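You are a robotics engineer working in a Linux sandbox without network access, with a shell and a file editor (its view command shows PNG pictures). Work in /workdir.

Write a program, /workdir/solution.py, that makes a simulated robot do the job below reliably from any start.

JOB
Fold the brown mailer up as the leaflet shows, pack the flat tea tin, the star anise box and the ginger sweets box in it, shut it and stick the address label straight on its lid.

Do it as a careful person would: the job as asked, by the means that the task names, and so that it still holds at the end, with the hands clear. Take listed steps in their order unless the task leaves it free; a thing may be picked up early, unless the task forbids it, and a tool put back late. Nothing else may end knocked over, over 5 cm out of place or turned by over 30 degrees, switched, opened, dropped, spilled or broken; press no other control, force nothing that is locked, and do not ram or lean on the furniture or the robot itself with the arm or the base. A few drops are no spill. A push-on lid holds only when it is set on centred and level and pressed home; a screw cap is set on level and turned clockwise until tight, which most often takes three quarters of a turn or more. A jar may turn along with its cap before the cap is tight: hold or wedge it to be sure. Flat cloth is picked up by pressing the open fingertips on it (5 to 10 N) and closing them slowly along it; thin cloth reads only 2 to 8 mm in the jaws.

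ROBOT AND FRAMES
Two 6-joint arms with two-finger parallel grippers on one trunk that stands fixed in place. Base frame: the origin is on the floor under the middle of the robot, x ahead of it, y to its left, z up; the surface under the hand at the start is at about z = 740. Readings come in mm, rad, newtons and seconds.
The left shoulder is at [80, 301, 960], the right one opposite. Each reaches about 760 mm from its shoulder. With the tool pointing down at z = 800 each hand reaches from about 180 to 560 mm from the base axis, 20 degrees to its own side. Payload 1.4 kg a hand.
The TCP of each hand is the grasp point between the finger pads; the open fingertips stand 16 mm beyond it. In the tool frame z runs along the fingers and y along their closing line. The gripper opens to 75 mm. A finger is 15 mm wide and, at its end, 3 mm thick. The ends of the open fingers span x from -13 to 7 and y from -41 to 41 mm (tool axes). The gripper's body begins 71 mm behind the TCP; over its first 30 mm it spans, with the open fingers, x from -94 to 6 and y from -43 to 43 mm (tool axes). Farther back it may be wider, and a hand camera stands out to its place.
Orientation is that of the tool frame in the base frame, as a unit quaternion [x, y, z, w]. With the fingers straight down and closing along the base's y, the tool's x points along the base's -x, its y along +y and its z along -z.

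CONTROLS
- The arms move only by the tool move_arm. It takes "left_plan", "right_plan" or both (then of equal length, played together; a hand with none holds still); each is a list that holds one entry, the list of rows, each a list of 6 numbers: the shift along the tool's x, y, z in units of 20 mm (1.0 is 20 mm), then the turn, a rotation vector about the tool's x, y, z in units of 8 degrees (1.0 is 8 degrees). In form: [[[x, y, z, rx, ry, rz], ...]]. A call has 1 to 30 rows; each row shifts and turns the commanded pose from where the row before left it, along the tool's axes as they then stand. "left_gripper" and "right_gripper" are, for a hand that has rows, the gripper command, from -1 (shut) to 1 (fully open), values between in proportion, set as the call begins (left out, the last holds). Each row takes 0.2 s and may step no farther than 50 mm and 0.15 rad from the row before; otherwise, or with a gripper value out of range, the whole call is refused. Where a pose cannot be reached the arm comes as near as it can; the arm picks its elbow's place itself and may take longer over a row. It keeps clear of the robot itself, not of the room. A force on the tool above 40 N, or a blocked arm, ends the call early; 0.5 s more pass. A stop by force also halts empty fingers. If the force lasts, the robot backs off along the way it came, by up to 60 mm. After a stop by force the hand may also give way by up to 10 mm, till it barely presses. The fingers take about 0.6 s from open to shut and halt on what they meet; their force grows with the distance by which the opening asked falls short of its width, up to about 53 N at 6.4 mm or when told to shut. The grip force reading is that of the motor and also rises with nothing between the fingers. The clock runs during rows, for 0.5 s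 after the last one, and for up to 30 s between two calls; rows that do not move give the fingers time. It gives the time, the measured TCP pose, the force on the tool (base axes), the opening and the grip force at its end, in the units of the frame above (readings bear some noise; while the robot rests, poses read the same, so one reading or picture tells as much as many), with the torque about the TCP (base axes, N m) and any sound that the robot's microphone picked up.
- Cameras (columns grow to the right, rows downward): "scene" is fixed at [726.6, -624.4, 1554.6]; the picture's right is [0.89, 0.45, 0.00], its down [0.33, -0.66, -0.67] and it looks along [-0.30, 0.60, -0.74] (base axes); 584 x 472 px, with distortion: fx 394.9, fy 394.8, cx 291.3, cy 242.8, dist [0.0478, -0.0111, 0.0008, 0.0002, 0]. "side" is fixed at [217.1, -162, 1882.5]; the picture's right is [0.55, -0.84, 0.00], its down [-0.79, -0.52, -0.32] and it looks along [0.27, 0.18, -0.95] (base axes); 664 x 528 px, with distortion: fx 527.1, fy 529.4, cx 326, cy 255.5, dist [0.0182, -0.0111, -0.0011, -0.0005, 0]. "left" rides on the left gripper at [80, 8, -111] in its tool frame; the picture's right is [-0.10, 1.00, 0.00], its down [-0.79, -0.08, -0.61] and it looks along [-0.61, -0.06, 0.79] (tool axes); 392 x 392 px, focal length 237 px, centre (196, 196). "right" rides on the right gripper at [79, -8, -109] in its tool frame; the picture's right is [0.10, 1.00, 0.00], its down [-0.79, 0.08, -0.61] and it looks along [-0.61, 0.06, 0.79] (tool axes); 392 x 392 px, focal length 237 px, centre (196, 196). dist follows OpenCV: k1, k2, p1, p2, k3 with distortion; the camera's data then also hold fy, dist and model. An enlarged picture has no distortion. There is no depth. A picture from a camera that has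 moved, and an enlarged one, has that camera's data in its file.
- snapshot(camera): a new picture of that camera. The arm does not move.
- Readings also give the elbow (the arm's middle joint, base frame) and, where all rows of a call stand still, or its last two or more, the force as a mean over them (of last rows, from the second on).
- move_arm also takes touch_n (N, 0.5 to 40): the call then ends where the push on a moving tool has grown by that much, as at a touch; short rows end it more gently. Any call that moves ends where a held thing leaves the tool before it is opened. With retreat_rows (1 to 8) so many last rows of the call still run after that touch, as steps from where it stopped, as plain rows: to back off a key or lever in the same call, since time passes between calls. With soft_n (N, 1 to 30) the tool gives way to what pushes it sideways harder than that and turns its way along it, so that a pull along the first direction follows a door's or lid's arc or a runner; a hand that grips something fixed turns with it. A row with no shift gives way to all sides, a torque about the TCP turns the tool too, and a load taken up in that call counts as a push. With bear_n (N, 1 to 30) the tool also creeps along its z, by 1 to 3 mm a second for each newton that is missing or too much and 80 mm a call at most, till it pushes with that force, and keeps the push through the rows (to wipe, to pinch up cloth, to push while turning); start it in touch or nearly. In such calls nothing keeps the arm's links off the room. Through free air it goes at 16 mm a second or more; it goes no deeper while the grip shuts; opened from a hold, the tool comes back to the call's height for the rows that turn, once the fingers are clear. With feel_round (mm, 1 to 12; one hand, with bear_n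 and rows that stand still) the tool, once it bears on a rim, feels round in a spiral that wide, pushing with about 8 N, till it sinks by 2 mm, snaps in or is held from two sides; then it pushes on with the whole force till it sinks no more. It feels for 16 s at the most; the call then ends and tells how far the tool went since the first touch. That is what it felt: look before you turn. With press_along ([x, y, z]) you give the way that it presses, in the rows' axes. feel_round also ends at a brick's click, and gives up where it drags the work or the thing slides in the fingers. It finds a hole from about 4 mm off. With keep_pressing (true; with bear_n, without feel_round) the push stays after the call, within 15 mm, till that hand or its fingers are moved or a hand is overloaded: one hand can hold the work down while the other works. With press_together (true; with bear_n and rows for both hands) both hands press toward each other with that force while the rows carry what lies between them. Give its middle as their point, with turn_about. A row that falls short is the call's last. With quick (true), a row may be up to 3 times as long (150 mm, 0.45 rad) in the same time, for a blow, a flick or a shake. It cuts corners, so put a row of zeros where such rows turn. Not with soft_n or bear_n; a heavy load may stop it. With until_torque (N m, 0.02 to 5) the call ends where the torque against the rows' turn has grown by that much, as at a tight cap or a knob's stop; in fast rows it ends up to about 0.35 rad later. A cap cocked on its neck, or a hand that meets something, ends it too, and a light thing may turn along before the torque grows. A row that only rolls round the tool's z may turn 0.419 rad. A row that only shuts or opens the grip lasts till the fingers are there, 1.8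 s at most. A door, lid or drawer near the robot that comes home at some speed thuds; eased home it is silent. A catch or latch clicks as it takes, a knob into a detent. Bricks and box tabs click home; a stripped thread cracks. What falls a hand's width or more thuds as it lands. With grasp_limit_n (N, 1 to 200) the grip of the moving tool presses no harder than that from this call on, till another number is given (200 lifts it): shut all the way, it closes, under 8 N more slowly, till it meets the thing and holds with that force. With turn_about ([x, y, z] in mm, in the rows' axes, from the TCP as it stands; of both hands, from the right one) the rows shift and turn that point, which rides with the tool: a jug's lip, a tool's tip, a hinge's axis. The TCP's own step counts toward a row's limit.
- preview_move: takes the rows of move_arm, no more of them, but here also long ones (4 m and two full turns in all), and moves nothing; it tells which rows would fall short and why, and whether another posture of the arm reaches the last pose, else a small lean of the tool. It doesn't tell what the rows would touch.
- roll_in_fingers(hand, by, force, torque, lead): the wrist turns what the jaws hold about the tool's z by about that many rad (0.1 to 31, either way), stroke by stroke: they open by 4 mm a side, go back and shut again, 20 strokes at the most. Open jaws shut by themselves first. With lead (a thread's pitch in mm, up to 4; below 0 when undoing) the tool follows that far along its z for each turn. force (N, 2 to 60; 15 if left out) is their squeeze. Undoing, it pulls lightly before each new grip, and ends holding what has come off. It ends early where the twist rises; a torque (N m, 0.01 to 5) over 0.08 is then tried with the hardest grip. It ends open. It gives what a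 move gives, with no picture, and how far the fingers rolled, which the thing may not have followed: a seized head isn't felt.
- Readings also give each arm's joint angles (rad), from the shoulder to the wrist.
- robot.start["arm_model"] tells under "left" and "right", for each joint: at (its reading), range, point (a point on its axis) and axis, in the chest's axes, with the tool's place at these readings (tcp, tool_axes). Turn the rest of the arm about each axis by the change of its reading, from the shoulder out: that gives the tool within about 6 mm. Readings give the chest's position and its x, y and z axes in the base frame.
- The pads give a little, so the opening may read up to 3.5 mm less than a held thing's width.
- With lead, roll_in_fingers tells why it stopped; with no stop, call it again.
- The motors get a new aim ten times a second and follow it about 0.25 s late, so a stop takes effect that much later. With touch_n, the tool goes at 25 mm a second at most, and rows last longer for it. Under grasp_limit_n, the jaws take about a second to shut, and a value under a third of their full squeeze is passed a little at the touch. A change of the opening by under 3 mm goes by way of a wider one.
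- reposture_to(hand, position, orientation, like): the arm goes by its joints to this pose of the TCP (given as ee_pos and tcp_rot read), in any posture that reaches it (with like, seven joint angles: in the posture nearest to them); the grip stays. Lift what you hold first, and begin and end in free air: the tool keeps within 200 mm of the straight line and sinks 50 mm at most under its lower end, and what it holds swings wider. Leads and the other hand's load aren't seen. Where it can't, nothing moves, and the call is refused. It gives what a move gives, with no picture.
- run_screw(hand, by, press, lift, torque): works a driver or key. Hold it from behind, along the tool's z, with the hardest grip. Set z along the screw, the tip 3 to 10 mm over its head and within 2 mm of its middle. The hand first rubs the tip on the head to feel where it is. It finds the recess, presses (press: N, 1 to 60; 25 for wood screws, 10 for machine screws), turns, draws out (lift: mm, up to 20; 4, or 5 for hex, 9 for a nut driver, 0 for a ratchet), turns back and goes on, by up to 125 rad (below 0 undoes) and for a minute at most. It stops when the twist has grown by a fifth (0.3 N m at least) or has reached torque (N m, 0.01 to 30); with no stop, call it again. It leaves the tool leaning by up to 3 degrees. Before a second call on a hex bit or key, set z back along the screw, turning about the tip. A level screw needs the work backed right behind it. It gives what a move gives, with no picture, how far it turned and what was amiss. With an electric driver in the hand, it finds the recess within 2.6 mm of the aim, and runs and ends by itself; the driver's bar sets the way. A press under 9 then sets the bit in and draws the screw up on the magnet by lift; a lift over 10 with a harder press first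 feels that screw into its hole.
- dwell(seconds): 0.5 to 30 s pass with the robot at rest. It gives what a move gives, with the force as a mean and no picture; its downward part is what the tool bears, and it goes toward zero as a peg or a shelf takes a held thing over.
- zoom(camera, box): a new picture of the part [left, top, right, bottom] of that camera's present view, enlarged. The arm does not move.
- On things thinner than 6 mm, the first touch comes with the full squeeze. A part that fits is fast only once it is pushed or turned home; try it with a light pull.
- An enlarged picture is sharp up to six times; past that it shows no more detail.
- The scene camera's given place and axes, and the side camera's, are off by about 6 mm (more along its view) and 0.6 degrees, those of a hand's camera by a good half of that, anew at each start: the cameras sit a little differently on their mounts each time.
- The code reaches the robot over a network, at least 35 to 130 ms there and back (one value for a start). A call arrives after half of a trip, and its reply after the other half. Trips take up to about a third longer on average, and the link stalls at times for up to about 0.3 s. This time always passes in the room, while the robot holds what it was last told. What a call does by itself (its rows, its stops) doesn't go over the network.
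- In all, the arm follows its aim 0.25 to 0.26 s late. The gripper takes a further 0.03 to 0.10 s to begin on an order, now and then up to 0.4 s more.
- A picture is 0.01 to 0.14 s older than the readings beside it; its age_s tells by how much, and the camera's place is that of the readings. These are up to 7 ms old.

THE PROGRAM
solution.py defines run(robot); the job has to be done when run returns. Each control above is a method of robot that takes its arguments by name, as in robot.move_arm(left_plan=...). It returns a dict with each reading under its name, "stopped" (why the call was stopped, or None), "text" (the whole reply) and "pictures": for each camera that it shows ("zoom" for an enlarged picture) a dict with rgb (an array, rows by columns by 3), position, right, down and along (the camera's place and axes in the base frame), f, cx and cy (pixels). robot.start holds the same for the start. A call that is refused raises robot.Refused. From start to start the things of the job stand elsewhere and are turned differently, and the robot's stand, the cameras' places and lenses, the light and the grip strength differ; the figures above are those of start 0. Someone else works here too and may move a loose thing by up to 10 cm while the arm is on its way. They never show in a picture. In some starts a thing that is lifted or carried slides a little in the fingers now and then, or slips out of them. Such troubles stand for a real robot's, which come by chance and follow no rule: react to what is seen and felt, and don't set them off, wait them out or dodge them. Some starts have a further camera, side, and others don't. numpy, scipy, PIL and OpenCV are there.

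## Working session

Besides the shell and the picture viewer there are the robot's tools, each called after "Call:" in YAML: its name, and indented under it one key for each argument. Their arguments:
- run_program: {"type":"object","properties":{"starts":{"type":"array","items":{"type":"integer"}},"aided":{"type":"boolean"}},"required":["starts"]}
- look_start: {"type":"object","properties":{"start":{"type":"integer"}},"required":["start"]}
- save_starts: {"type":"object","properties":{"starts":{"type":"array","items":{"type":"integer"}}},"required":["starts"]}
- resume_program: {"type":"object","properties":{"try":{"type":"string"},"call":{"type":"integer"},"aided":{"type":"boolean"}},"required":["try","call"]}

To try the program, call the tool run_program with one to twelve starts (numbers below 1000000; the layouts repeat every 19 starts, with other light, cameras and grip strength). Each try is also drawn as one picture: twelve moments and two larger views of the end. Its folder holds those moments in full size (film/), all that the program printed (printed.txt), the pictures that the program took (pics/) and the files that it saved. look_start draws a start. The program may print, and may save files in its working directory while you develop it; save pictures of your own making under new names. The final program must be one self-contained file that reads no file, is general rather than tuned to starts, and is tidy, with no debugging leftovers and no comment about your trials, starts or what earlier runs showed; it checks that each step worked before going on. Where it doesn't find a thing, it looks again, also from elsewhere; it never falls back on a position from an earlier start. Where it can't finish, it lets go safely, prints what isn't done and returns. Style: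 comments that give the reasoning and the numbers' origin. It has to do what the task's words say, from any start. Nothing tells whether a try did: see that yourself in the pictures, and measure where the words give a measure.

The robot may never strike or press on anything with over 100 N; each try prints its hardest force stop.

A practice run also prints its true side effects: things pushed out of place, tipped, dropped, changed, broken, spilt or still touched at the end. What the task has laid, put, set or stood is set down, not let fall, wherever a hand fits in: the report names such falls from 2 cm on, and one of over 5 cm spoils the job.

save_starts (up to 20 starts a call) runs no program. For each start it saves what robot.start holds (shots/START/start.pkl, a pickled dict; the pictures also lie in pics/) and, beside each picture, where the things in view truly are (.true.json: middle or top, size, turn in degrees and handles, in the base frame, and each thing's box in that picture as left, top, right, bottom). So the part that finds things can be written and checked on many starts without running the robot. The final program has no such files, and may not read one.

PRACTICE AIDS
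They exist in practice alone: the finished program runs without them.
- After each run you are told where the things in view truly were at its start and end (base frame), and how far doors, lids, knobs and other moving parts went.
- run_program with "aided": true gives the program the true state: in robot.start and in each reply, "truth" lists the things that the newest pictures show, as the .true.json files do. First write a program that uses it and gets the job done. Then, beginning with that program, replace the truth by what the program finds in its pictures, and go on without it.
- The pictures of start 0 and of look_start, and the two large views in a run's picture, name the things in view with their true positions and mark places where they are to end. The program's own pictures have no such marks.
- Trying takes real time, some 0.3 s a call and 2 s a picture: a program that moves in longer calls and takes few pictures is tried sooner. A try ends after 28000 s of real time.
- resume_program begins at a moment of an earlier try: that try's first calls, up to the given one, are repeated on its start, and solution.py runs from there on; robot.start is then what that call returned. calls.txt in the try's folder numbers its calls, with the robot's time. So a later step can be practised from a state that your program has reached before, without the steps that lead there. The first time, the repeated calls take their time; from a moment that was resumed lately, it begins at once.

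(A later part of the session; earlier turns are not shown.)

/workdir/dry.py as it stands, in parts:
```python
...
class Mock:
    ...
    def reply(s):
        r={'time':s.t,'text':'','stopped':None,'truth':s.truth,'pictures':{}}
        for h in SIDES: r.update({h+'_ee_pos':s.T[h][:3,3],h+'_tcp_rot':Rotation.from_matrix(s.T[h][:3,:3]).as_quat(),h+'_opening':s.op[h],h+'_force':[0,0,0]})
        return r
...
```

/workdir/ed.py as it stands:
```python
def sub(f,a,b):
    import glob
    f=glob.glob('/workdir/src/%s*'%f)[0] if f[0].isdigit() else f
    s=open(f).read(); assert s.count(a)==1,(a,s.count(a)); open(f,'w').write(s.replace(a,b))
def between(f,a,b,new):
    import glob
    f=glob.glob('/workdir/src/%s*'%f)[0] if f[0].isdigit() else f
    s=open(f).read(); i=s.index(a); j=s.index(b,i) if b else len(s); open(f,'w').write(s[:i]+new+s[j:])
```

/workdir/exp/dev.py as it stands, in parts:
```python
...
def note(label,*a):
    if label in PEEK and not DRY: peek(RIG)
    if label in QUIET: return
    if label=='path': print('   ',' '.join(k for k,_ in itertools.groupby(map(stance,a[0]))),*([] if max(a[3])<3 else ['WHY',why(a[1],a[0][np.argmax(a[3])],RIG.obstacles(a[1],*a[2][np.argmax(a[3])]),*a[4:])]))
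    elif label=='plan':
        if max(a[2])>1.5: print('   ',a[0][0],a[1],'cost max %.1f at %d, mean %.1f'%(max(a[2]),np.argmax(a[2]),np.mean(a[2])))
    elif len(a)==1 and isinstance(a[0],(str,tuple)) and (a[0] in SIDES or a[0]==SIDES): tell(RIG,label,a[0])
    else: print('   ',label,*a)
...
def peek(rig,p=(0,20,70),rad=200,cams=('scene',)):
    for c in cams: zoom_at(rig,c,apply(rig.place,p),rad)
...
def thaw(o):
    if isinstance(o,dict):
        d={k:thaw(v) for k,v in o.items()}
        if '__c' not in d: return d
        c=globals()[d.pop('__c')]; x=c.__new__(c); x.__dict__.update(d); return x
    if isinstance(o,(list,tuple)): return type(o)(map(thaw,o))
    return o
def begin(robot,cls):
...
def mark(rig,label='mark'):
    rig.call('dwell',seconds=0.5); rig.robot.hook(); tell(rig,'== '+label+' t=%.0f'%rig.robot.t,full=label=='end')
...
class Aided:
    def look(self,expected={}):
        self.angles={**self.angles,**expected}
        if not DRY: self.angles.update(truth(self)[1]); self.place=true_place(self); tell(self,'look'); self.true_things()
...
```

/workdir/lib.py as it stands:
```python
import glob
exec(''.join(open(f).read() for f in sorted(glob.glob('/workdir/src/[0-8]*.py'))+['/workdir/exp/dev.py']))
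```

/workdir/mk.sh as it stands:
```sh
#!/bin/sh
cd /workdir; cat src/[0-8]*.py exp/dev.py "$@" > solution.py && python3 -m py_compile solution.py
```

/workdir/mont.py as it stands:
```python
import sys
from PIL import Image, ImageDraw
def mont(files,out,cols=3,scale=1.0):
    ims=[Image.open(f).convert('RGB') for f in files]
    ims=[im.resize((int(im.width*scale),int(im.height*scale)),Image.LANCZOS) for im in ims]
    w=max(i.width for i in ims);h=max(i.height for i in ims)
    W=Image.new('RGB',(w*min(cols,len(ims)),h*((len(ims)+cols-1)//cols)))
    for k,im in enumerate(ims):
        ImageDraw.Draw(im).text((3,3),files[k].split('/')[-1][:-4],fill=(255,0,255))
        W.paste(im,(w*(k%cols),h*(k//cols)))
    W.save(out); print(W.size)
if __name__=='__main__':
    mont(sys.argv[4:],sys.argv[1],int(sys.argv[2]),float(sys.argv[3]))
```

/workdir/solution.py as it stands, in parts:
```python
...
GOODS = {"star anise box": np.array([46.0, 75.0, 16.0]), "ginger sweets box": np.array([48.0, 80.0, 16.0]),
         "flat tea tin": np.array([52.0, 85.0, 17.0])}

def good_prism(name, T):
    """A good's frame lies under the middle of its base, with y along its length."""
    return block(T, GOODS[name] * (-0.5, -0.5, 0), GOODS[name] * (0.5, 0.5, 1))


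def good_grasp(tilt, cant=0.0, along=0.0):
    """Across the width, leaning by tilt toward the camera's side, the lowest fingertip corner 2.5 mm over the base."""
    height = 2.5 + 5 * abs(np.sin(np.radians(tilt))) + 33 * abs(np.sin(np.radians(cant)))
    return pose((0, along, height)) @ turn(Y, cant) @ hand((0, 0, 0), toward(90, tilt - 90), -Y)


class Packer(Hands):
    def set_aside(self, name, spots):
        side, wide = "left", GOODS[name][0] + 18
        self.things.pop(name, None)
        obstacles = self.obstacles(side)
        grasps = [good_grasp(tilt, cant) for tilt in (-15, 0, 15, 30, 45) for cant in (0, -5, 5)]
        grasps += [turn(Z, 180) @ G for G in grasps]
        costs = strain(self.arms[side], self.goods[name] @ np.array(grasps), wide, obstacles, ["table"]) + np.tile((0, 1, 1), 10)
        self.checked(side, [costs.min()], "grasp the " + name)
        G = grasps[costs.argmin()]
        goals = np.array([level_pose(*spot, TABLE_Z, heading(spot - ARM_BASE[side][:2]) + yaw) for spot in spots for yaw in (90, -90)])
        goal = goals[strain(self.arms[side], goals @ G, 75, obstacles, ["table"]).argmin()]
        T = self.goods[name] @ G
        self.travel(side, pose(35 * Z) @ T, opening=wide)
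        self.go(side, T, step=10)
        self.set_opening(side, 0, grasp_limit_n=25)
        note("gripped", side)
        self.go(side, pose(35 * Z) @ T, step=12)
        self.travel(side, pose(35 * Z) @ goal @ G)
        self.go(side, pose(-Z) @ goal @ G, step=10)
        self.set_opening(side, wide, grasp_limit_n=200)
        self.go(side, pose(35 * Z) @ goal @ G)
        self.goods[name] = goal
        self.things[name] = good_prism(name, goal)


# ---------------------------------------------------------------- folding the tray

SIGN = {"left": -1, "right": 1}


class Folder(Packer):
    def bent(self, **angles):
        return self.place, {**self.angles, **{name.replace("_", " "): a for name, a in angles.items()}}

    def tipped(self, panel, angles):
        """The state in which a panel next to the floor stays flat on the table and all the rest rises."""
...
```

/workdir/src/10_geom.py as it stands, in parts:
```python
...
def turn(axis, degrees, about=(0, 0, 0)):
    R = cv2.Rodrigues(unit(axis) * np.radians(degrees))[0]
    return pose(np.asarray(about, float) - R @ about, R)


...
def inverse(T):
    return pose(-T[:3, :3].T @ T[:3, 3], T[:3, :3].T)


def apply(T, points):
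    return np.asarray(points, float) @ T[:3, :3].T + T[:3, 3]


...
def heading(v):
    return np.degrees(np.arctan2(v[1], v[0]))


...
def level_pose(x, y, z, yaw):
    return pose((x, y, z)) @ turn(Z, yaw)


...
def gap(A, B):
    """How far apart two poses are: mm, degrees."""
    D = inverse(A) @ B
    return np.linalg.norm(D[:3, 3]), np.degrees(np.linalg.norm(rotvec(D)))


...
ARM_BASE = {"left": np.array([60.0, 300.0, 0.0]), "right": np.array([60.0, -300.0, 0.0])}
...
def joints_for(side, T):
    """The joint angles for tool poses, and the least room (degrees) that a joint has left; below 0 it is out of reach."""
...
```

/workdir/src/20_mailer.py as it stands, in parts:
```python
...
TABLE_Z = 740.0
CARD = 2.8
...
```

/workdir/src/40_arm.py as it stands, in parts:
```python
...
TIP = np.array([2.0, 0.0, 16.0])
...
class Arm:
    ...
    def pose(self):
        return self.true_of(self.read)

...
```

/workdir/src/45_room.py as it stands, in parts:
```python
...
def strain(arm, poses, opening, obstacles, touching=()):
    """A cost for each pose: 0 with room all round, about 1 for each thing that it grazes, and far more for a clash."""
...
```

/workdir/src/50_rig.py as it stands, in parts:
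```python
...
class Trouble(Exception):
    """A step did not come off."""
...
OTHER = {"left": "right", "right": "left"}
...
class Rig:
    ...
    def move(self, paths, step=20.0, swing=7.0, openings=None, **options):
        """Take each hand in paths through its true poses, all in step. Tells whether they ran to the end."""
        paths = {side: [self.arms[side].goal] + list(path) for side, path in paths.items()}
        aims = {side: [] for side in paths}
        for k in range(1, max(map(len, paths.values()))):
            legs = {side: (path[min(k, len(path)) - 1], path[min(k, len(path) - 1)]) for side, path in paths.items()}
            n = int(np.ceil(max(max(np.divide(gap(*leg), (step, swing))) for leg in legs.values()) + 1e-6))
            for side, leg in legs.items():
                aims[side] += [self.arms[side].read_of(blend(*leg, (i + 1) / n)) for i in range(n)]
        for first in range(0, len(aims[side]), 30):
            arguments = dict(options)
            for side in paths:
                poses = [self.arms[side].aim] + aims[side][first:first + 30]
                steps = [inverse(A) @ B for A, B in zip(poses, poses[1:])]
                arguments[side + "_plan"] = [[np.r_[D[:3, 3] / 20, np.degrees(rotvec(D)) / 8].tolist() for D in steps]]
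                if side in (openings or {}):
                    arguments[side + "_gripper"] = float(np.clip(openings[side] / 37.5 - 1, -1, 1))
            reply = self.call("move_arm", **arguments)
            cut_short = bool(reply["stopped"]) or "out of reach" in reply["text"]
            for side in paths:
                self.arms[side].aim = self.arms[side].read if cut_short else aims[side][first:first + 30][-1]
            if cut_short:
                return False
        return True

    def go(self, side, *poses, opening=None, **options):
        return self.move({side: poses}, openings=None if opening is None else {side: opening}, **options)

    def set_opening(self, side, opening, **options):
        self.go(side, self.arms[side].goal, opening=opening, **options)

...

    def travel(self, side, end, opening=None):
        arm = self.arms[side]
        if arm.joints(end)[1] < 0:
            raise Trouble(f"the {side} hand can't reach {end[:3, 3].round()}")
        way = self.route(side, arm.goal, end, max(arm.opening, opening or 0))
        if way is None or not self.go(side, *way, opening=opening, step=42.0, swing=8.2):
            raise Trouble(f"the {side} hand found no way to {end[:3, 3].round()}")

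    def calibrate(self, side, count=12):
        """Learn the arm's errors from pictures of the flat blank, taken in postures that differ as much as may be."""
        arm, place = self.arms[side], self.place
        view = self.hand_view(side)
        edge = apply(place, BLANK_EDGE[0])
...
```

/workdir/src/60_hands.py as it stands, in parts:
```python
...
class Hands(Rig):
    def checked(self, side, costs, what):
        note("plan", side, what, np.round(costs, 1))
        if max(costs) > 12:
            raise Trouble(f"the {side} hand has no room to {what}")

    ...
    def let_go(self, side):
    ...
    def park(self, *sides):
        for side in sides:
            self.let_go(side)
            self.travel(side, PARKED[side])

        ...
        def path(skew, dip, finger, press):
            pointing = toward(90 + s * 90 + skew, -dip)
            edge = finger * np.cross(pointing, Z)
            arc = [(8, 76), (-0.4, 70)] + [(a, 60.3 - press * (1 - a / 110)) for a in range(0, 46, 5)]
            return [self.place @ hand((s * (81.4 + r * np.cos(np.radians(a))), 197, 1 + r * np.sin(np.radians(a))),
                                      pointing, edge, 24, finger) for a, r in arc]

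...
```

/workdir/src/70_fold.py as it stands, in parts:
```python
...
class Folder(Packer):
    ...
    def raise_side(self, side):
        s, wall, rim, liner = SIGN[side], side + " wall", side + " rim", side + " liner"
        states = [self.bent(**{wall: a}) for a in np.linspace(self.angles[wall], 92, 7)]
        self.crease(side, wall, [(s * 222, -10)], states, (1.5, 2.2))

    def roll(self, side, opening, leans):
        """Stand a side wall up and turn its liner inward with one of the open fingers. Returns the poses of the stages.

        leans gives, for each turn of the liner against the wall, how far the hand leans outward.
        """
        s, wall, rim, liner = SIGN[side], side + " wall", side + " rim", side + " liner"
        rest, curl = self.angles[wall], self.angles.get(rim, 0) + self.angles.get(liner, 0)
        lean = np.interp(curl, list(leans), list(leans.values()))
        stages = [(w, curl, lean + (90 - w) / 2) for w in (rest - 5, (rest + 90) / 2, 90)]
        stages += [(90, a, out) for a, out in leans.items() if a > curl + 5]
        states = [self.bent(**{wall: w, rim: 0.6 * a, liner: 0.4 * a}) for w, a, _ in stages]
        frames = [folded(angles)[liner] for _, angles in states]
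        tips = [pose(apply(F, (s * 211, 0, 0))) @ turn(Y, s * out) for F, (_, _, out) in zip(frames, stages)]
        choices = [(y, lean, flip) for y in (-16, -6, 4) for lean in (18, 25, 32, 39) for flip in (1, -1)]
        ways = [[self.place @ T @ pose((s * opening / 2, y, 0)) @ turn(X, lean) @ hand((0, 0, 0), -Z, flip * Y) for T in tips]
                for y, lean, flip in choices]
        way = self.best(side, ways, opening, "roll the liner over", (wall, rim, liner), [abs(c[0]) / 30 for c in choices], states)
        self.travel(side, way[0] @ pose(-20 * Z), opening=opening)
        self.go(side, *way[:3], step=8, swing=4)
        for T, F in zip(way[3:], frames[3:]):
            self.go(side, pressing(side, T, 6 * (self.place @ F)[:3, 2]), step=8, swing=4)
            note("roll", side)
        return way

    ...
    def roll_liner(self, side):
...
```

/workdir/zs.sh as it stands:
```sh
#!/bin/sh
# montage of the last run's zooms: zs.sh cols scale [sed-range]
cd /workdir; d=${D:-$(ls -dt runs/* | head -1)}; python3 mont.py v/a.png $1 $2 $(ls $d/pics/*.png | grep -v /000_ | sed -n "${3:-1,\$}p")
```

```bash
cd /workdir && python3 - <<'E'
from ed import *
between('70','    def flare_wing',None,'''    def carry(self, side, goal):
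        """Take the box to another place by the wall that this hand pinches."""
        held = inverse(self.place) @ self.arms[side].goal
        self.go(side, *(pose(z * Z) @ P @ held for P, z in ((self.place, 10), (goal, 10), (goal, 0))), step=20, swing=5)
        self.place = goal
        self.look()
''')
E
cat > exp/a.py <<'E'
class J(Aided,Folder): pass
def run(robot):
    rig=begin(robot,J); rig.look({'left wall':90,'left rim':80,'left liner':100}); QUIET.update(['under'])
    rig.set_opening('left',0,grasp_limit_n=200); rig.holding['left']=None
    rig.let_go('right'); rig.park('right'); rig.look()
    rig.carry('left',level_pose(410,100,740,-88))
    rig.raise_side('right'); mark(rig,'raised')
    rig.roll_liner('right'); mark(rig,'rolled'); rig.park('left','right'); peek(rig); peek(rig,cams=[c for c in rig.fixed if c=='side'])
    mark(rig,'end')
E
./mk.sh exp/a.py && python3 dry.py 33:5 257 2>&1 | tail -20
```

```text
    72/43/-120 78/32/-105 72/21/-105
    r fold the right liner cost max 2.1 at 0, mean 0.4
    58/19/-102 54/30/-111 49/39/-120 43/45/-129 39/48/-135 33/52/-143 20/56/-158 2/58/180
    r roll the liner over cost max 2.3 at 0, mean 0.5
Traceback (most recent call last):
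  File "/workdir/dry.py", line 31, in <module>
    t0=time.time(); m=Mock(); run(m); print('dry ok: %d calls, %.0f s, cpu %.0f'%(m.n-n,m.t-t,time.time()-t0))
                              ~~~^^^
  File "<string>", line 1258, in run
  File "<string>", line 1112, in roll_liner
Trouble: the right liner's tabs did not click into their slots
```

Call:
resume_program:
  try: "033_start5"
  call: 257
  aided: true

```text
start 5: the program crashed; ended at 722 s after 10 calls; force stops 0; side effects: parcel left side is still touched; parcel left inner is still touched; picture: runs/035_start5/film.png
truly, at the start (base frame, mm): brown mailer middle [351.0, 77.0, 741.0], turned -101.0 degrees; flat tea tin middle [357.0, 367.0, 748.0], turned 117.0 degrees; brown mailer inside top [355.0, 76.0, 743.0], turned -101.0 degrees; star anise box middle [500.0, 462.0, 748.0], turned 99.0 degrees; ginger sweets box middle [573.0, 297.0, 748.0], turned -51.0 degrees; address label middle [387.0, -320.0, 815.0], turned -79.0 degrees; brown mailer right front ear middle [238.0, -20.0, 741.0], turned to -0.0 degrees (shut 90.0, open 0.0); brown mailer left inner wall middle [390.0, 276.0, 741.0], turned to 0.0 degrees (shut 90.0, open 0.0); brown mailer right outer wall middle [327.0, -49.0, 741.0], turned to -0.0 degrees (shut 90.0, open 0.0); brown mailer right wall top middle [319.0, -86.0, 741.0], turned to 0.0 degrees (shut 90.0, open 0.0); brown mailer left wall top middle [383.0, 239.0, 741.0], turned to 0.0 degrees (shut 90.0, open 0.0); brown mailer front wall middle [259.0, 94.0, 741.0], turned to 0.0 degrees (shut 90.0, open 0.0); brown mailer right inner wall middle [312.0, -123.0, 741.0], turned to 0.0 degrees (shut 90.0, open 0.0); brown mailer left outer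 wall middle [375.0, 202.0, 741.0], turned to -0.0 degrees (shut 90.0, open 0.0); brown mailer left front ear middle [283.0, 208.0, 741.0], turned to -0.0 degrees (shut 90.0, open 0.0); brown mailer right back ear middle [419.0, -55.0, 741.0], turned to 0.0 degrees (shut 90.0, open 0.0)
truly, at the end (base frame, mm): brown mailer middle [409.0, 104.0, 742.0], turned -88.0 degrees; flat tea tin middle [357.0, 367.0, 748.0], turned 117.0 degrees; star anise box middle [577.0, 493.0, 748.0], turned 95.0 degrees; ginger sweets box middle [418.0, 561.0, 748.0], turned -54.0 degrees; address label middle [387.0, -320.0, 815.0], turned -79.0 degrees; brown mailer left front ear middle [371.0, 192.0, 777.0], turned to 89.6 degrees (shut 90.0, open 0.0); brown mailer left inner wall middle [406.0, 191.0, 778.0], turned to 99.5 degrees (shut 90.0, open 0.0); brown mailer left outer wall middle [406.0, 197.0, 777.0], turned to 90.0 degrees (shut 90.0, open 0.0); brown mailer left wall top middle [406.0, 193.0, 811.0], turned to 80.9 degrees (shut 90.0, open 0.0); brown mailer right inner wall middle [417.0, -96.0, 766.0], turned to -0.3 degrees (shut 90.0, open 0.0); brown mailer front wall middle [348.0, 101.0, 776.0], turned to 85.8 degrees (shut 90.0, open 0.0); brown mailer right wall top middle [416.0, -60.0, 758.0], turned to -0.7 degrees (shut 90.0, open 0.0); brown mailer left lid wing middle [460.0, 214.0, 868.0], turned to -0.1 degrees (shut 90.0, open 0.0); brown mailer back wall middle [469.0, 106.0, 776.0], turned to 89.7 degrees (shut 90.0, open 0.0); brown mailer right outer wall middle [414.0, -23.0, 750.0], turned to 13.4 degrees (shut 90.0, open 0.0); brown mailer lid middle [465.0, 106.0, 868.0], turned to 4.7 degrees (shut 90.0, open 0.0)
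truly, parts that move: brown mailer right front ear turns from 90 (shut) to 0 (open) degrees: -0 at the start, -0 to 90 on the way, 88.6 at the end; brown mailer left inner wall turns from 90 (shut) to 0 (open) degrees: 0 at the start, 0 to 99.7 on the way, 99.5 at the end; brown mailer right outer wall turns from 90 (shut) to 0 (open) degrees: -0 at the start, -0 to 13.4 on the way, 13.4 at the end; brown mailer right wall top turns from 90 (shut) to 0 (open) degrees: 0 at the start, -3.9 to 1.1 on the way, -0.7 at the end; brown mailer left wall top turns from 90 (shut) to 0 (open) degrees: 0 at the start, 0 to 81.3 on the way, 80.9 at the end; brown mailer front wall turns from 90 (shut) to 0 (open) degrees: 0 at the start, 0 to 85.8 on the way, 85.8 at the end; brown mailer right inner wall turns from 90 (shut) to 0 (open) degrees: 0 at the start, -3.9 to 0.1 on the way, -0.3 at the end; brown mailer left outer wall turns from 90 (shut) to 0 (open) degrees: -0 at the start, -0 to 90.3 on the way, 90 at the end
#257 look: box 420,31,742 y-94
#261 look: RBear=87 RFear=89
#262 look: box 408,101,742 y-88
    63/32/-120 58/21/-120
    r fold the right liner cost max 2.1 at 0, mean 0.4
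#265 swept: box 409,104,742 y-88 Rliner=-4 Rrim=-4 Rwall=11 |r tip 87,-4,146 err -3,8,13 F 2,-3,1
#266 look: Rliner=-0 Rrim=-1 Rwall=13
#267 == raised t=722:
    74/7/-92 72/27/-100 66/45/-109 61/53/-115 58/57/-120 51/62/-127 35/68/-145 2/72/-180 WHY 74/7/-92 room 6 | table -58@-5,-54 | feeder -57@arm1 | right liner -4@-3,14
    r roll the liner over cost max 2325.2 at 0, mean 263.2
Traceback (most recent call last):
  File "solution.py", line 1258, in run
    rig.roll_liner('right'); mark(rig,'rolled'); rig.park('left','right'); peek(rig); peek(rig,cams=[c for c in rig.fixed if c=='side'])
    ~~~~~~~~~~~~~~^^^^^^^^^
  File "solution.py", line 1091, in roll_liner
    upright = self.roll(side, 60, {20: 42, 50: 33, 70: 28, 90: 22, 108: 12, 122: 0})[-1][:3, :3]
              ~~~~~~~~~^^^^^^^^^^^^^^^^^^^^^^^^^^^^^^^^^^^^^^^^^^^^^^^^^^^^^^^^^^^^^
  File "solution.py", line 1073, in roll
    way = self.best(side, ways, opening, "roll the liner over", (wall, rim, liner), [abs(c[0]) / 30 for c in choices], states)
  File "solution.py", line 1012, in best
    self.checked(side, costs[:, best], what)
    ~~~~~~~~~~~~^^^^^^^^^^^^^^^^^^^^^^^^^^^^
  File "solution.py", line 754, in checked
    raise Trouble(f"the {side} hand has no room to {what}")
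<run_path>.Trouble: the right hand has no room to roll the liner over
```

```bash
cd /workdir && tail -12 runs/035_start5/calls.txt | cut -c1-220; ls runs/035_start5/film
```

```text
256 692.0 s move_arm
257 693.0 s move_arm
258 694.0 s move_arm
259 694.9 s move_arm
260 696.3 s move_arm
261 702.9 s move_arm
262 704.6 s move_arm
263 711.0 s move_arm
264 712.4 s move_arm
265 717.4 s move_arm
266 720.8 s move_arm
267 721.8 s dwell
00_692s.png
01_692s.png
02_692s.png
03_692s.png
04_692s.png
05_692s.png
06_722s.png
07_722s.png
08_722s.png
09_722s.png
10_722s.png
11_722s.png
```

View /workdir/runs/035_start5/film.png

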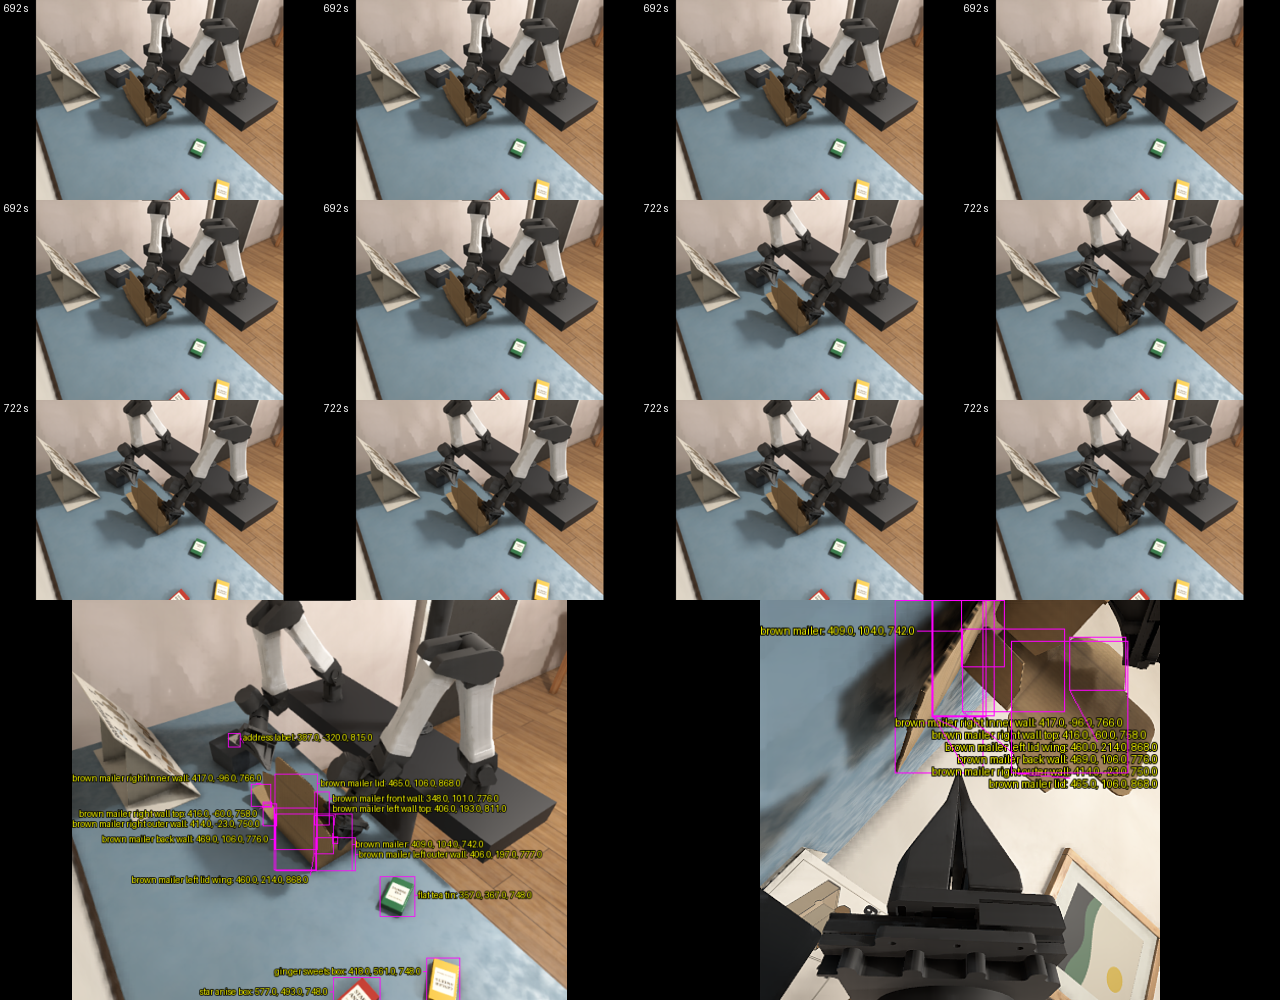

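```bash
cd /workdir && cat > st.py <<'E'
"""st.py RUN side calls... : aim vs reading from saved states"""
import sys
exec(open('lib.py').read())
run=glob.glob(f'runs/{int(sys.argv[1].split(":")[0]):03d}_*'+('t'+sys.argv[1].split(":")[1] if ':' in sys.argv[1] else ''))[0]; side=sys.argv[2]
for c in sys.argv[3:]:
    t=[float(l.split()[1]) for l in open(run+'/calls.txt') if l.split()[0]==c][0]
    fs=[f for f in glob.glob('state/*.pkl') if abs(float(os.path.basename(f).split('_')[0])-t)<0.45 and pickle.load(open(f,'rb'))[0]==int(c)]
    n,st=pickle.load(open(max(fs,key=os.path.getmtime),'rb')); st=thaw(st); a=st['arms'][side]; B=inverse(st['place'])
    print(c,'tip',apply(B@a.pose,TIP),'goal',apply(B@a.goal,TIP),'q',np.degrees(joints_for(side,a.aim)[0]),'dq',np.degrees(joints_for(side,a.read)[0]-joints_for(side,a.aim)[0]),a.force)
E
python3 st.py 35 right 263 264 265 266
```

```text
263 tip [237.6   0.1  38.9] goal [242.2 -12.2  28.8] q [  4.3  34.9 138.1 -34.1  43.9 -18.8] dq [ 0.9 -0.6  1.8 -8.1 -1.6 -3. ] [ 1.1 -1.1  1.6]
264 tip [226.1   8.5  18.7] goal [223.2 -10.   12.8] q [  7.8  39.4 137.4 -40.8  41.6 -22.7] dq [ 0.5 -0.4  1.4 -7.3 -4.1 -1.7] [-0.7 -5.4  4.8]
265 tip [ 86.5  -4.1 145.5] goal [ 89.8 -11.7 132. ] q [ 29.8  23.1 139.6 -51.9  24.4 -50.2] dq [ 0.8 -0.5  0.8 -4.9 -2.6  0.6] [-3.1 -2.4  1.3]
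266 tip [231.1  -9.6  74.2] goal [236.2 -19.8  64.1] q [  3.7  34.5 147.9 -60.8  46.8 -33.7] dq [ 1.2  1.1  1.  -8.7 -2.1 -3.3] [ 1.   0.7 -3.2]
```

```bash
cd /workdir && grep -h -i "left the tool" runs/03[1-3]_start5/printed.txt | head; python3 st.py 33 right 250 257; python3 st.py 31 right 236 244 245;  python3 st.py 35 right 260 261; head -8 runs/033_start5/printed.txt
```

```text
  #246 stopped in row 1 (left hand): the held thing left the tool; the commanded pose is now the measured one
250 tip [89.3 31.4 24.6] goal [97.4 15.7  8. ] q [ 44.9  35.3 123.5 -15.7 -36.7 -37.3] dq [ 0.2 -0.6 -0.5 -3.5 -2.8 -0.2] [-0.8 -1.2  1.4]
257 tip [90.2 31.6 24.3] goal [97.4 15.7  8. ] q [ 44.9  35.3 123.5 -15.7 -36.7 -37.3] dq [ 0.2 -0.5 -0.4 -3.6 -3.   0.3] [-1.6 -0.7  3. ]
236 tip [90.5 29.5 22.5] goal [97.4 15.7  8. ] q [ 44.9  35.3 123.5 -15.7 -36.7 -37.3] dq [ 0.2 -0.5 -0.  -3.9 -2.5  0.5] [-2.9  1.4  9.9]
244 tip [90.5 30.1 22.6] goal [97.4 15.7  8. ] q [ 44.9  35.3 123.5 -15.7 -36.7 -37.3] dq [ 0.2 -0.5 -0.4 -3.3 -2.6  0.4] [-2.9 -2.3  8.8]
245 tip [90.8 30.1 22.6] goal [97.4 15.7  8. ] q [ 44.9  35.3 123.5 -15.7 -36.7 -37.3] dq [ 0.2 -0.5 -0.4 -3.3 -2.6  0.3] [-3.2 -2.2  8.5]
260 tip [86.6 38.8 90. ] goal [90.8 30.2 74.5] q [ 45.   26.  121.5  -8.9 -39.8 -36.9] dq [ 0.5 -1.1  0.7 -3.6 -2.7  0. ] [-0.4 -2.  -3.8]
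261 tip [ 477.8 -177.3  178.8] goal [ 484.7 -169.3  190. ] q [-41.6 -19.3 127.5  57.7   4.1  31.6] dq [-3.8 -4.8  5.8 -3.2  4.3  1. ] [-1.   1.2 -2.4]
#250 open: w89.9 r69.4 l109.3 u7.8 z2.8 op15.5 tip -90,-10,41 F 1,2,-2
#252 pinch 8: w90.0 r69.9 l110.1 u6.2 z2.7 op9.2 tip -91,-10,41 F -2,-2,1
#253 down: w89.9 r73.5 l106.7 u6.1 z2.3 op9.2 tip -91,-11,38 F -1,-1,7
  #254 heard: click, click
#254 down: w90.0 r80.4 l99.9 u6.1 z1.5 op9.4 tip -91,-10,35 F -2,-5,9
#255 down: w90.1 r80.4 l99.9 u6.1 z1.5 op9.5 tip -91,-9,30 F -0,-1,12
#257 open: w89.7 r80.2 l99.1 u7.4 z1.6 op16.2 tip -91,-8,31 F -1,-1,0
#259 pinch 15: w89.9 r80.5 l99.8 u6.1 z1.5 op9.0 tip -91,-9,41 F -1,0,1
```

```bash
cd /workdir && python3 - <<'E'
from ed import *
sub('50','''            if cut_short:
                return False
''','''            if reply["stopped"] and len(paths) == 1:
                # A stop also makes the other hand's measured pose its commanded one, so its hold has to be renewed.
                other = self.arms[OTHER[side]]
                goal, other.aim = other.goal, other.read
                if other.side in self.holding and "limit" not in reply["stopped"]:
                    self.go(other.side, goal)
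            if cut_short:
                return False
''')
sub('50','''            raise Trouble(f"the {side} hand found no way to {end[:3, 3].round()}")
''','''            raise Trouble(f"the {side} hand found no way to {end[:3, 3].round()}")
        if gap(arm.read, arm.aim)[0] > 12:
            note("resync", side)
            arm.aim = arm.read
            self.go(side, end)
''')
E
./mk.sh exp/a.py
```

```text
(no output)
```

Call:
resume_program:
  try: "033_start5"
  call: 257
  aided: true

```text
start 5: the program crashed; ended at 723 s after 11 calls; force stops 0; side effects: parcel left side is still touched; parcel left inner is still touched; picture: runs/036_start5/film.png
truly, at the start (base frame, mm): brown mailer middle [351.0, 77.0, 741.0], turned -101.0 degrees; flat tea tin middle [357.0, 367.0, 748.0], turned 117.0 degrees; brown mailer inside top [355.0, 76.0, 743.0], turned -101.0 degrees; star anise box middle [500.0, 462.0, 748.0], turned 99.0 degrees; ginger sweets box middle [573.0, 297.0, 748.0], turned -51.0 degrees; address label middle [387.0, -320.0, 815.0], turned -79.0 degrees; brown mailer right front ear middle [238.0, -20.0, 741.0], turned to -0.0 degrees (shut 90.0, open 0.0); brown mailer left inner wall middle [390.0, 276.0, 741.0], turned to 0.0 degrees (shut 90.0, open 0.0); brown mailer right outer wall middle [327.0, -49.0, 741.0], turned to -0.0 degrees (shut 90.0, open 0.0); brown mailer right wall top middle [319.0, -86.0, 741.0], turned to 0.0 degrees (shut 90.0, open 0.0); brown mailer left wall top middle [383.0, 239.0, 741.0], turned to 0.0 degrees (shut 90.0, open 0.0); brown mailer front wall middle [259.0, 94.0, 741.0], turned to 0.0 degrees (shut 90.0, open 0.0); brown mailer right inner wall middle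 [312.0, -123.0, 741.0], turned to 0.0 degrees (shut 90.0, open 0.0); brown mailer left outer wall middle [375.0, 202.0, 741.0], turned to -0.0 degrees (shut 90.0, open 0.0); brown mailer left front ear middle [283.0, 208.0, 741.0], turned to -0.0 degrees (shut 90.0, open 0.0); brown mailer right back ear middle [419.0, -55.0, 741.0], turned to 0.0 degrees (shut 90.0, open 0.0)
truly, at the end (base frame, mm): brown mailer middle [408.0, 100.0, 742.0], turned -88.0 degrees; flat tea tin middle [357.0, 367.0, 748.0], turned 117.0 degrees; star anise box middle [577.0, 493.0, 748.0], turned 95.0 degrees; ginger sweets box middle [418.0, 561.0, 748.0], turned -54.0 degrees; address label middle [387.0, -320.0, 815.0], turned -79.0 degrees; brown mailer left front ear middle [370.0, 189.0, 777.0], turned to 89.6 degrees (shut 90.0, open 0.0); brown mailer left inner wall middle [406.0, 187.0, 778.0], turned to 99.7 degrees (shut 90.0, open 0.0); brown mailer left outer wall middle [405.0, 193.0, 776.0], turned to 90.0 degrees (shut 90.0, open 0.0); brown mailer left wall top middle [406.0, 190.0, 811.0], turned to 80.7 degrees (shut 90.0, open 0.0); brown mailer right inner wall middle [413.0, -76.0, 813.0], turned to 1.3 degrees (shut 90.0, open 0.0); brown mailer right wall top middle [412.0, -49.0, 788.0], turned to 1.3 degrees (shut 90.0, open 0.0); brown mailer front wall middle [347.0, 98.0, 776.0], turned to 85.8 degrees (shut 90.0, open 0.0); brown mailer left lid wing middle [461.0, 209.0, 868.0], turned to -0.1 degrees (shut 90.0, open 0.0); brown mailer back wall middle [467.0, 102.0, 776.0], turned to 89.7 degrees (shut 90.0, open 0.0); brown mailer right outer wall middle [411.0, -20.0, 764.0], turned to 40.0 degrees (shut 90.0, open 0.0); brown mailer lid middle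 [464.0, 102.0, 868.0], turned to 4.0 degrees (shut 90.0, open 0.0)
truly, parts that move: brown mailer right front ear turns from 90 (shut) to 0 (open) degrees: -0 at the start, -0 to 90 on the way, 89.2 at the end; brown mailer left inner wall turns from 90 (shut) to 0 (open) degrees: 0 at the start, 0 to 99.7 on the way, 99.7 at the end; brown mailer right outer wall turns from 90 (shut) to 0 (open) degrees: -0 at the start, -0 to 87.2 on the way, 40 at the end; brown mailer right wall top turns from 90 (shut) to 0 (open) degrees: 0 at the start, 0 to 6.4 on the way, 1.3 at the end; brown mailer left wall top turns from 90 (shut) to 0 (open) degrees: 0 at the start, 0 to 80.7 on the way, 80.7 at the end; brown mailer front wall turns from 90 (shut) to 0 (open) degrees: 0 at the start, 0 to 85.8 on the way, 85.8 at the end; brown mailer right inner wall turns from 90 (shut) to 0 (open) degrees: 0 at the start, 0 to 5.7 on the way, 1.3 at the end; brown mailer left outer wall turns from 90 (shut) to 0 (open) degrees: -0 at the start, -0 to 90 on the way, 90 at the end
#257 look: box 420,31,742 y-94
#261 resync: RBear=87 RFear=89 |r tip 478,-178,179 err -6,-8,-11 F -3,-1,-3 op 22.0
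#262 look:
#263 look: box 408,100,742 y-88
    63/32/-120 58/21/-120
    r fold the right liner cost max 2.2 at 0, mean 0.4
#266 swept: Rliner=6 Rrim=6 Rwall=87 Rwing=-1 |r tip 90,-12,133 err 0,0,1 F 2,-2,2
#267 look: Rliner=1 Rrim=1 Rwall=40
#268 == raised t=723:
    65/19/-99 62/32/-107 57/42/-115 51/49/-123 47/53/-128 40/57/-136 26/62/-153 2/65/180 WHY 65/19/-99 room 26 | feeder -10@-44,-140 | right liner -4@4,14
    r roll the liner over cost max 16.4 at 0, mean 2.2
Traceback (most recent call last):
  File "solution.py", line 1268, in run
    rig.roll_liner('right'); mark(rig,'rolled'); rig.park('left','right'); peek(rig); peek(rig,cams=[c for c in rig.fixed if c=='side'])
    ~~~~~~~~~~~~~~^^^^^^^^^
  File "solution.py", line 1101, in roll_liner
    upright = self.roll(side, 60, {20: 42, 50: 33, 70: 28, 90: 22, 108: 12, 122: 0})[-1][:3, :3]
              ~~~~~~~~~^^^^^^^^^^^^^^^^^^^^^^^^^^^^^^^^^^^^^^^^^^^^^^^^^^^^^^^^^^^^^
  File "solution.py", line 1083, in roll
    way = self.best(side, ways, opening, "roll the liner over", (wall, rim, liner), [abs(c[0]) / 30 for c in choices], states)
  File "solution.py", line 1022, in best
    self.checked(side, costs[:, best], what)
    ~~~~~~~~~~~~^^^^^^^^^^^^^^^^^^^^^^^^^^^^
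  File "solution.py", line 764, in checked
    raise Trouble(f"the {side} hand has no room to {what}")
<run_path>.Trouble: the right hand has no room to roll the liner over
```

```bash
cd /workdir && python3 - <<'E'
from ed import *
sub('70','''        stages = [(w, curl, lean + (90 - w) / 2) for w in (rest - 5, (rest + 90) / 2, 90)]
''','''        stages = [(w, curl, max(lean + (90 - w) / 4, 90 - w - curl)) for w in (rest - 5, (rest + 90) / 2, 90)]
''')
sub('70','''        tips = [pose(apply(F, (s * 211, 0, 0))) @ turn(Y, s * out) for F, (_, _, out) in zip(frames, stages)]
''','''        # While the wall is low, the liner's edge rests on the finger's tapering back and the tip stands off.
        tips = [pose(apply(F, (s * 211, 0, -0.45 * max(105 - w - a - out, 0)))) @ turn(Y, s * out)
                for F, (w, a, out) in zip(frames, stages)]
''')
E
cat > exp/a.py <<'E'
class J(Aided,Folder): pass
def run(robot):
    rig=begin(robot,J); rig.look(); QUIET.update(['under'])
    rig.roll_liner('right'); mark(rig,'rolled'); rig.park('left','right'); peek(rig); peek(rig,cams=[c for c in rig.fixed if c=='side'])
    mark(rig,'end')
E
./mk.sh exp/a.py && python3 dry.py 36:5 268 2>&1 | tail -9
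```

```text
    55/29/-110 52/34/-115 49/39/-120 43/45/-129 39/48/-135 33/52/-143 20/56/-158 2/58/180
Traceback (most recent call last):
  File "/workdir/dry.py", line 31, in <module>
    t0=time.time(); m=Mock(); run(m); print('dry ok: %d calls, %.0f s, cpu %.0f'%(m.n-n,m.t-t,time.time()-t0))
                              ~~~^^^
  File "<string>", line 1266, in run
  File "<string>", line 1124, in roll_liner
Trouble: the right liner's tabs did not click into their slots
```

Call:
resume_program:
  try: "036_start5"
  call: 268
  aided: true

```text
start 5: the program ran to its end; ended at 781 s after 38 calls; force stops 0; side effects: none; picture: runs/037_start5/film.png
truly, at the start (base frame, mm): brown mailer middle [351.0, 77.0, 741.0], turned -101.0 degrees; flat tea tin middle [357.0, 367.0, 748.0], turned 117.0 degrees; brown mailer inside top [355.0, 76.0, 743.0], turned -101.0 degrees; star anise box middle [500.0, 462.0, 748.0], turned 99.0 degrees; ginger sweets box middle [573.0, 297.0, 748.0], turned -51.0 degrees; address label middle [387.0, -320.0, 815.0], turned -79.0 degrees; brown mailer right front ear middle [238.0, -20.0, 741.0], turned to -0.0 degrees (shut 90.0, open 0.0); brown mailer left inner wall middle [390.0, 276.0, 741.0], turned to 0.0 degrees (shut 90.0, open 0.0); brown mailer right outer wall middle [327.0, -49.0, 741.0], turned to -0.0 degrees (shut 90.0, open 0.0); brown mailer right wall top middle [319.0, -86.0, 741.0], turned to 0.0 degrees (shut 90.0, open 0.0); brown mailer left wall top middle [383.0, 239.0, 741.0], turned to 0.0 degrees (shut 90.0, open 0.0); brown mailer front wall middle [259.0, 94.0, 741.0], turned to 0.0 degrees (shut 90.0, open 0.0); brown mailer right inner wall middle [312.0, -123.0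, 741.0], turned to 0.0 degrees (shut 90.0, open 0.0); brown mailer left outer wall middle [375.0, 202.0, 741.0], turned to -0.0 degrees (shut 90.0, open 0.0); brown mailer left front ear middle [283.0, 208.0, 741.0], turned to -0.0 degrees (shut 90.0, open 0.0); brown mailer right back ear middle [419.0, -55.0, 741.0], turned to 0.0 degrees (shut 90.0, open 0.0)
truly, at the end (base frame, mm): brown mailer middle [409.0, 99.0, 741.0], turned -88.0 degrees; flat tea tin middle [357.0, 367.0, 748.0], turned 117.0 degrees; brown mailer inside top [413.0, 99.0, 743.0], turned -88.0 degrees; star anise box middle [577.0, 493.0, 748.0], turned 95.0 degrees; ginger sweets box middle [418.0, 561.0, 748.0], turned -54.0 degrees; address label middle [387.0, -320.0, 815.0], turned -79.0 degrees; label feeder middle [425.0, -313.0, 777.0], turned -79.0 degrees; brown mailer left front ear middle [372.0, 188.0, 776.0], turned to 89.5 degrees (shut 90.0, open 0.0); brown mailer left wall top middle [407.0, 189.0, 811.0], turned to 80.0 degrees (shut 90.0, open 0.0); brown mailer left lid wing middle [463.0, 208.0, 868.0], turned to 0.0 degrees (shut 90.0, open 0.0); brown mailer left outer wall middle [406.0, 192.0, 776.0], turned to 89.7 degrees (shut 90.0, open 0.0); brown mailer left inner wall middle [407.0, 185.0, 778.0], turned to 99.3 degrees (shut 90.0, open 0.0); brown mailer front wall middle [348.0, 97.0, 776.0], turned to 85.9 degrees (shut 90.0, open 0.0); brown mailer tuck flap middle [462.0, 100.0, 956.0], turned to -1.1 degrees (shut 90.0, open 0.0); brown mailer lid middle [466.0, 101.0, 868.0], turned to 4.3 degrees (shut 90.0, open 0.0)
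truly, parts that move: brown mailer right front ear turns from 90 (shut) to 0 (open) degrees: -0 at the start, -0 to 91.1 on the way, 89.5 at the end; brown mailer left inner wall turns from 90 (shut) to 0 (open) degrees: 0 at the start, 0 to 100.2 on the way, 99.3 at the end; brown mailer right outer wall turns from 90 (shut) to 0 (open) degrees: -0 at the start, -0 to 90.4 on the way, 89.7 at the end; brown mailer right wall top turns from 90 (shut) to 0 (open) degrees: 0 at the start, 0 to 98 on the way, 80.2 at the end; brown mailer left wall top turns from 90 (shut) to 0 (open) degrees: 0 at the start, 0 to 80.9 on the way, 80 at the end; brown mailer front wall turns from 90 (shut) to 0 (open) degrees: 0 at the start, 0 to 85.9 on the way, 85.9 at the end; brown mailer right inner wall turns from 90 (shut) to 0 (open) degrees: 0 at the start, 0 to 104.4 on the way, 99.1 at the end; brown mailer left outer wall turns from 90 (shut) to 0 (open) degrees: -0 at the start, -0 to 90.3 on the way, 89.7 at the end
#268 look: box 408,100,742 y-88
    55/29/-110 52/34/-115 49/39/-120 43/45/-129 39/48/-135 33/52/-143 20/56/-158 2/58/180
#271 roll: box 408,101,742 y-89 RBear=90 Rliner=11 Rrim=13 Rwall=90 |r tip 97,-18,99 err 3,2,-1 F 4,-1,1 op 59.5
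#272 roll: Rliner=14 Rrim=38 |r tip 80,-19,89 err -2,4,5 F 2,-1,2 op 59.6
#273 roll: Rrim=56 |r tip 73,-18,78 err -7,6,8 F 3,-2,3 op 59.6
#274 roll: Rliner=12 Rrim=84 Rwall=87 |r tip 75,-18,62 err -8,7,8 F 3,-2,1 op 59.6
#275 roll: Rliner=28 Rrim=87 Rwall=86 |r tip 80,-18,53 err -9,6,8 F 4,-2,4 op 59.6
#276 roll: Rliner=46 Rrim=82 |r tip 84,-17,51 err -11,6,7 F 3,-3,4 op 59.6
#277 roll: box 408,100,742 y-89 Rliner=43 Rrim=87 Rwall=90 |r tip 75,-9,48 err -2,2,3 F -6,3,0 op 42.8
#278 roll: box 408,101,741 y-88 Rrim=97 Rwall=89 |r tip 77,-8,42 err -4,3,4 F -4,2,1 op 37.1
#279 roll: box 408,102,741 y-88 RFear=91 Rliner=59 Rrim=98 Rwall=90 |r tip 82,-7,38 err -4,4,6 F -1,1,3 op 24.4
  #280 stopped in row 1 (right hand): the held thing left the tool; the commanded pose is now the measured one
#284 roll: box 410,100,743 y-88 tilt1 RFear=90 Rliner=98 Rrim=74 |r tip 87,-6,44 err -3,0,0 F -4,3,-2 op 13.0
#287 wiped: box 409,100,742 y-88 Rliner=94 Rrim=76 |r tip 89,-6,36 err -9,13,13 F 3,-2,17 op 15.1
#292 roll: box 409,97,744 y-88 tilt2 Rliner=104 |r tip 92,-8,41 err 2,-2,-3 F 2,-1,-4 op 9.0
  #295 heard: click, click
#295 wiped: box 409,99,742 y-88 Rliner=100 Rrim=80 |r tip 92,-8,35 err -10,17,16 F 1,-4,19 op 9.4
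#296 look: Rliner=99
#297 == rolled t=763:
#306 == end t=781: box 409,99,741 y-88 back=89 flap=-1 front=86 LBear=90 LFear=90 Lliner=99 Lrim=80 Lwall=90 lid=4 RBear=90 RFear=90 Rliner=99 Rrim=80 Rwall=90 Rwing=-1
```

```bash
cd /workdir && ./zs.sh 2 1; python3 - <<'E'
import json,glob
for t in json.load(open(glob.glob('/workdir/shots/5/pics/*scene*.true.json')[0])):
    if 'mailer ' not in t['name'] or 'inside' in t['name']: print(t)
E
ls v | head -50
```

```text
(1328, 524)
a.png
blank.png
m0.png
m1.pngTraceback (most recent call last):
  File "<stdin>", line 3, in <module>
TypeError: string indices must be integers, not 'str'
```

View /workdir/v/a.png

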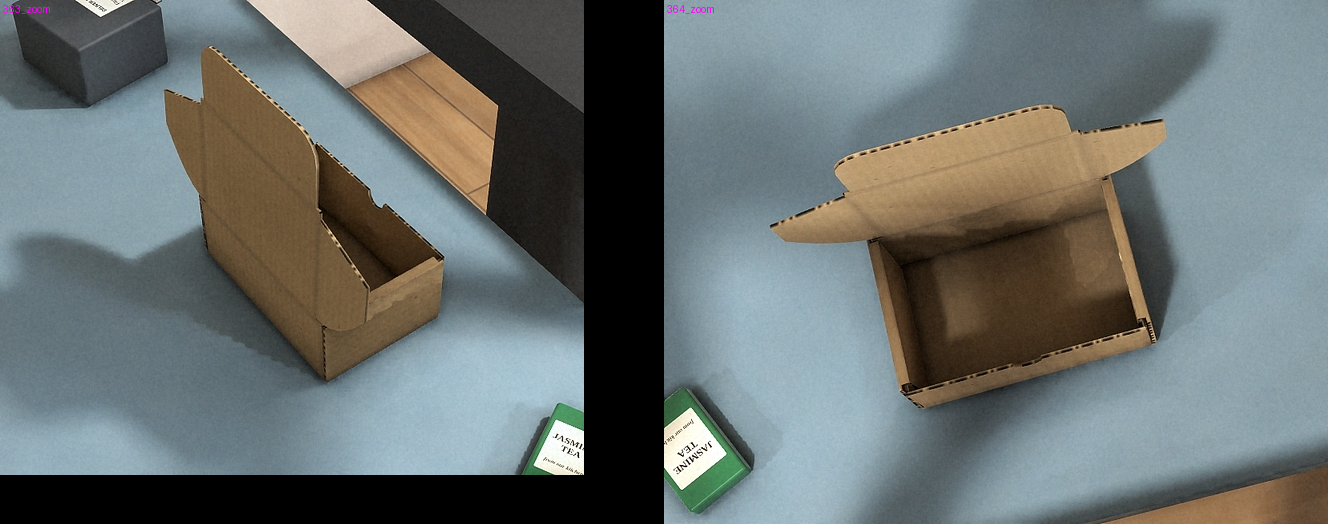

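```bash
cd /workdir && python3 - <<'E'
from ed import *
between('65','class Packer',None,'''class Packer(Hands):
    def transfer(self, name, goals, rise):
        """Take a good to whichever of these poses suits the left arm best, coming down on it from rise mm above."""
        side, width = "left", GOODS[name][0]
        arm = self.arms[side]
        obstacles = self.obstacles(side)
        obstacles.pop(name)
        choices = [(tilt, cant, end) for tilt in (-15, 0, 15, 27, 33, 45) for cant in (0, -5, 5) for end in (0, 180)]
        grasps = np.array([turn(Z, end) @ good_grasp(tilt, cant) for tilt, cant, end in choices])
        goals = np.array([goal @ turn(Z, end) for goal in goals for end in (0, 180)])
        costs = (strain(arm, self.goods[name] @ grasps, width + 18, obstacles, ["table"]) + [abs(c[1]) / 3 for c in choices]
                 + [strain(arm, goal @ grasps, width + 6, obstacles, ["table", "floor"]) for goal in goals])
        self.checked(side, [costs.min()], "take the " + name)
        i, j = np.unravel_index(costs.argmin(), costs.shape)
        note("grasp", choices[j])
        T, there = self.goods[name] @ grasps[j], goals[i] @ grasps[j]
        self.travel(side, pose(35 * Z) @ T, opening=width + 18)
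        self.go(side, T, step=10)
        self.set_opening(side, 0, grasp_limit_n=25)
        note("gripped", side)
        self.things.pop(name)
        self.go(side, pose(45 * Z) @ T, step=12)
        self.travel(side, pose(rise * Z) @ there, margin=30)
        self.go(side, pose(10 * Z) @ there, pose(4 * Z) @ there, pose(-Z) @ there, step=14)
        self.set_opening(side, width + 7, grasp_limit_n=200)
        note("set", side)
        self.go(side, pose(rise * Z) @ there)
        self.goods[name] = goals[i]
        self.things[name] = good_prism(name, goals[i])

    def set_aside(self, name, spots):
        self.transfer(name, [level_pose(*spot, TABLE_Z, heading(spot - ARM_BASE["left"][:2]) + 90) for spot in spots], 45)

    def pack(self, name):
        self.transfer(name, [self.place @ pose(PACKED[name])], 100 - PACKED[name][2])
''')
sub('65','''

def good_prism''','''
# The fingers' taper keeps them from the side walls, so the two boxes lie side by side and the tin goes across them.
PACKED = {"ginger sweets box": (29, 0, CARD), "star anise box": (-30, 0, CARD), "flat tea tin": (0, 0, CARD + 16)}


def good_prism''')
sub('50','def travel(self, side, end, opening=None):','def travel(self, side, end, opening=None, margin=12.0):')
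sub('50','max(arm.opening, opening or 0))','max(arm.opening, opening or 0), margin)')
E
cat > exp/a.py <<'E'
class J(Aided,Folder): pass
def run(robot):
    rig=begin(robot,J); rig.look(); QUIET.update(['under'])
    for n in PACKED: rig.pack(n); rig.look(); print(n,apply(inverse(rig.place)@rig.goods[n],(0,0,0)),heading((inverse(rig.place)@rig.goods[n])[:3,0]))
    rig.park('left'); peek(rig,cams=[c for c in rig.fixed if c=='side'])
    mark(rig,'end')
E
./mk.sh exp/a.py && python3 dry.py 37:5 306 2>&1 | tail -19
```

```text
    l take the ginger sweets box cost max 2.3 at 0, mean 2.3
    grasp (33, -5, 0)
ginger sweets box [29.   0.   2.8] -4.0527889736781484e-17
    l take the star anise box cost max 2.9 at 0, mean 2.9
    grasp (33, 0, 180)
star anise box [-30.    0.    2.8] 180.0
    grasp (33, 0, 180)
flat tea tin [ 0.   0.  18.8] 180.0
dry ok: 27 calls, 58 s, cpu 4
```

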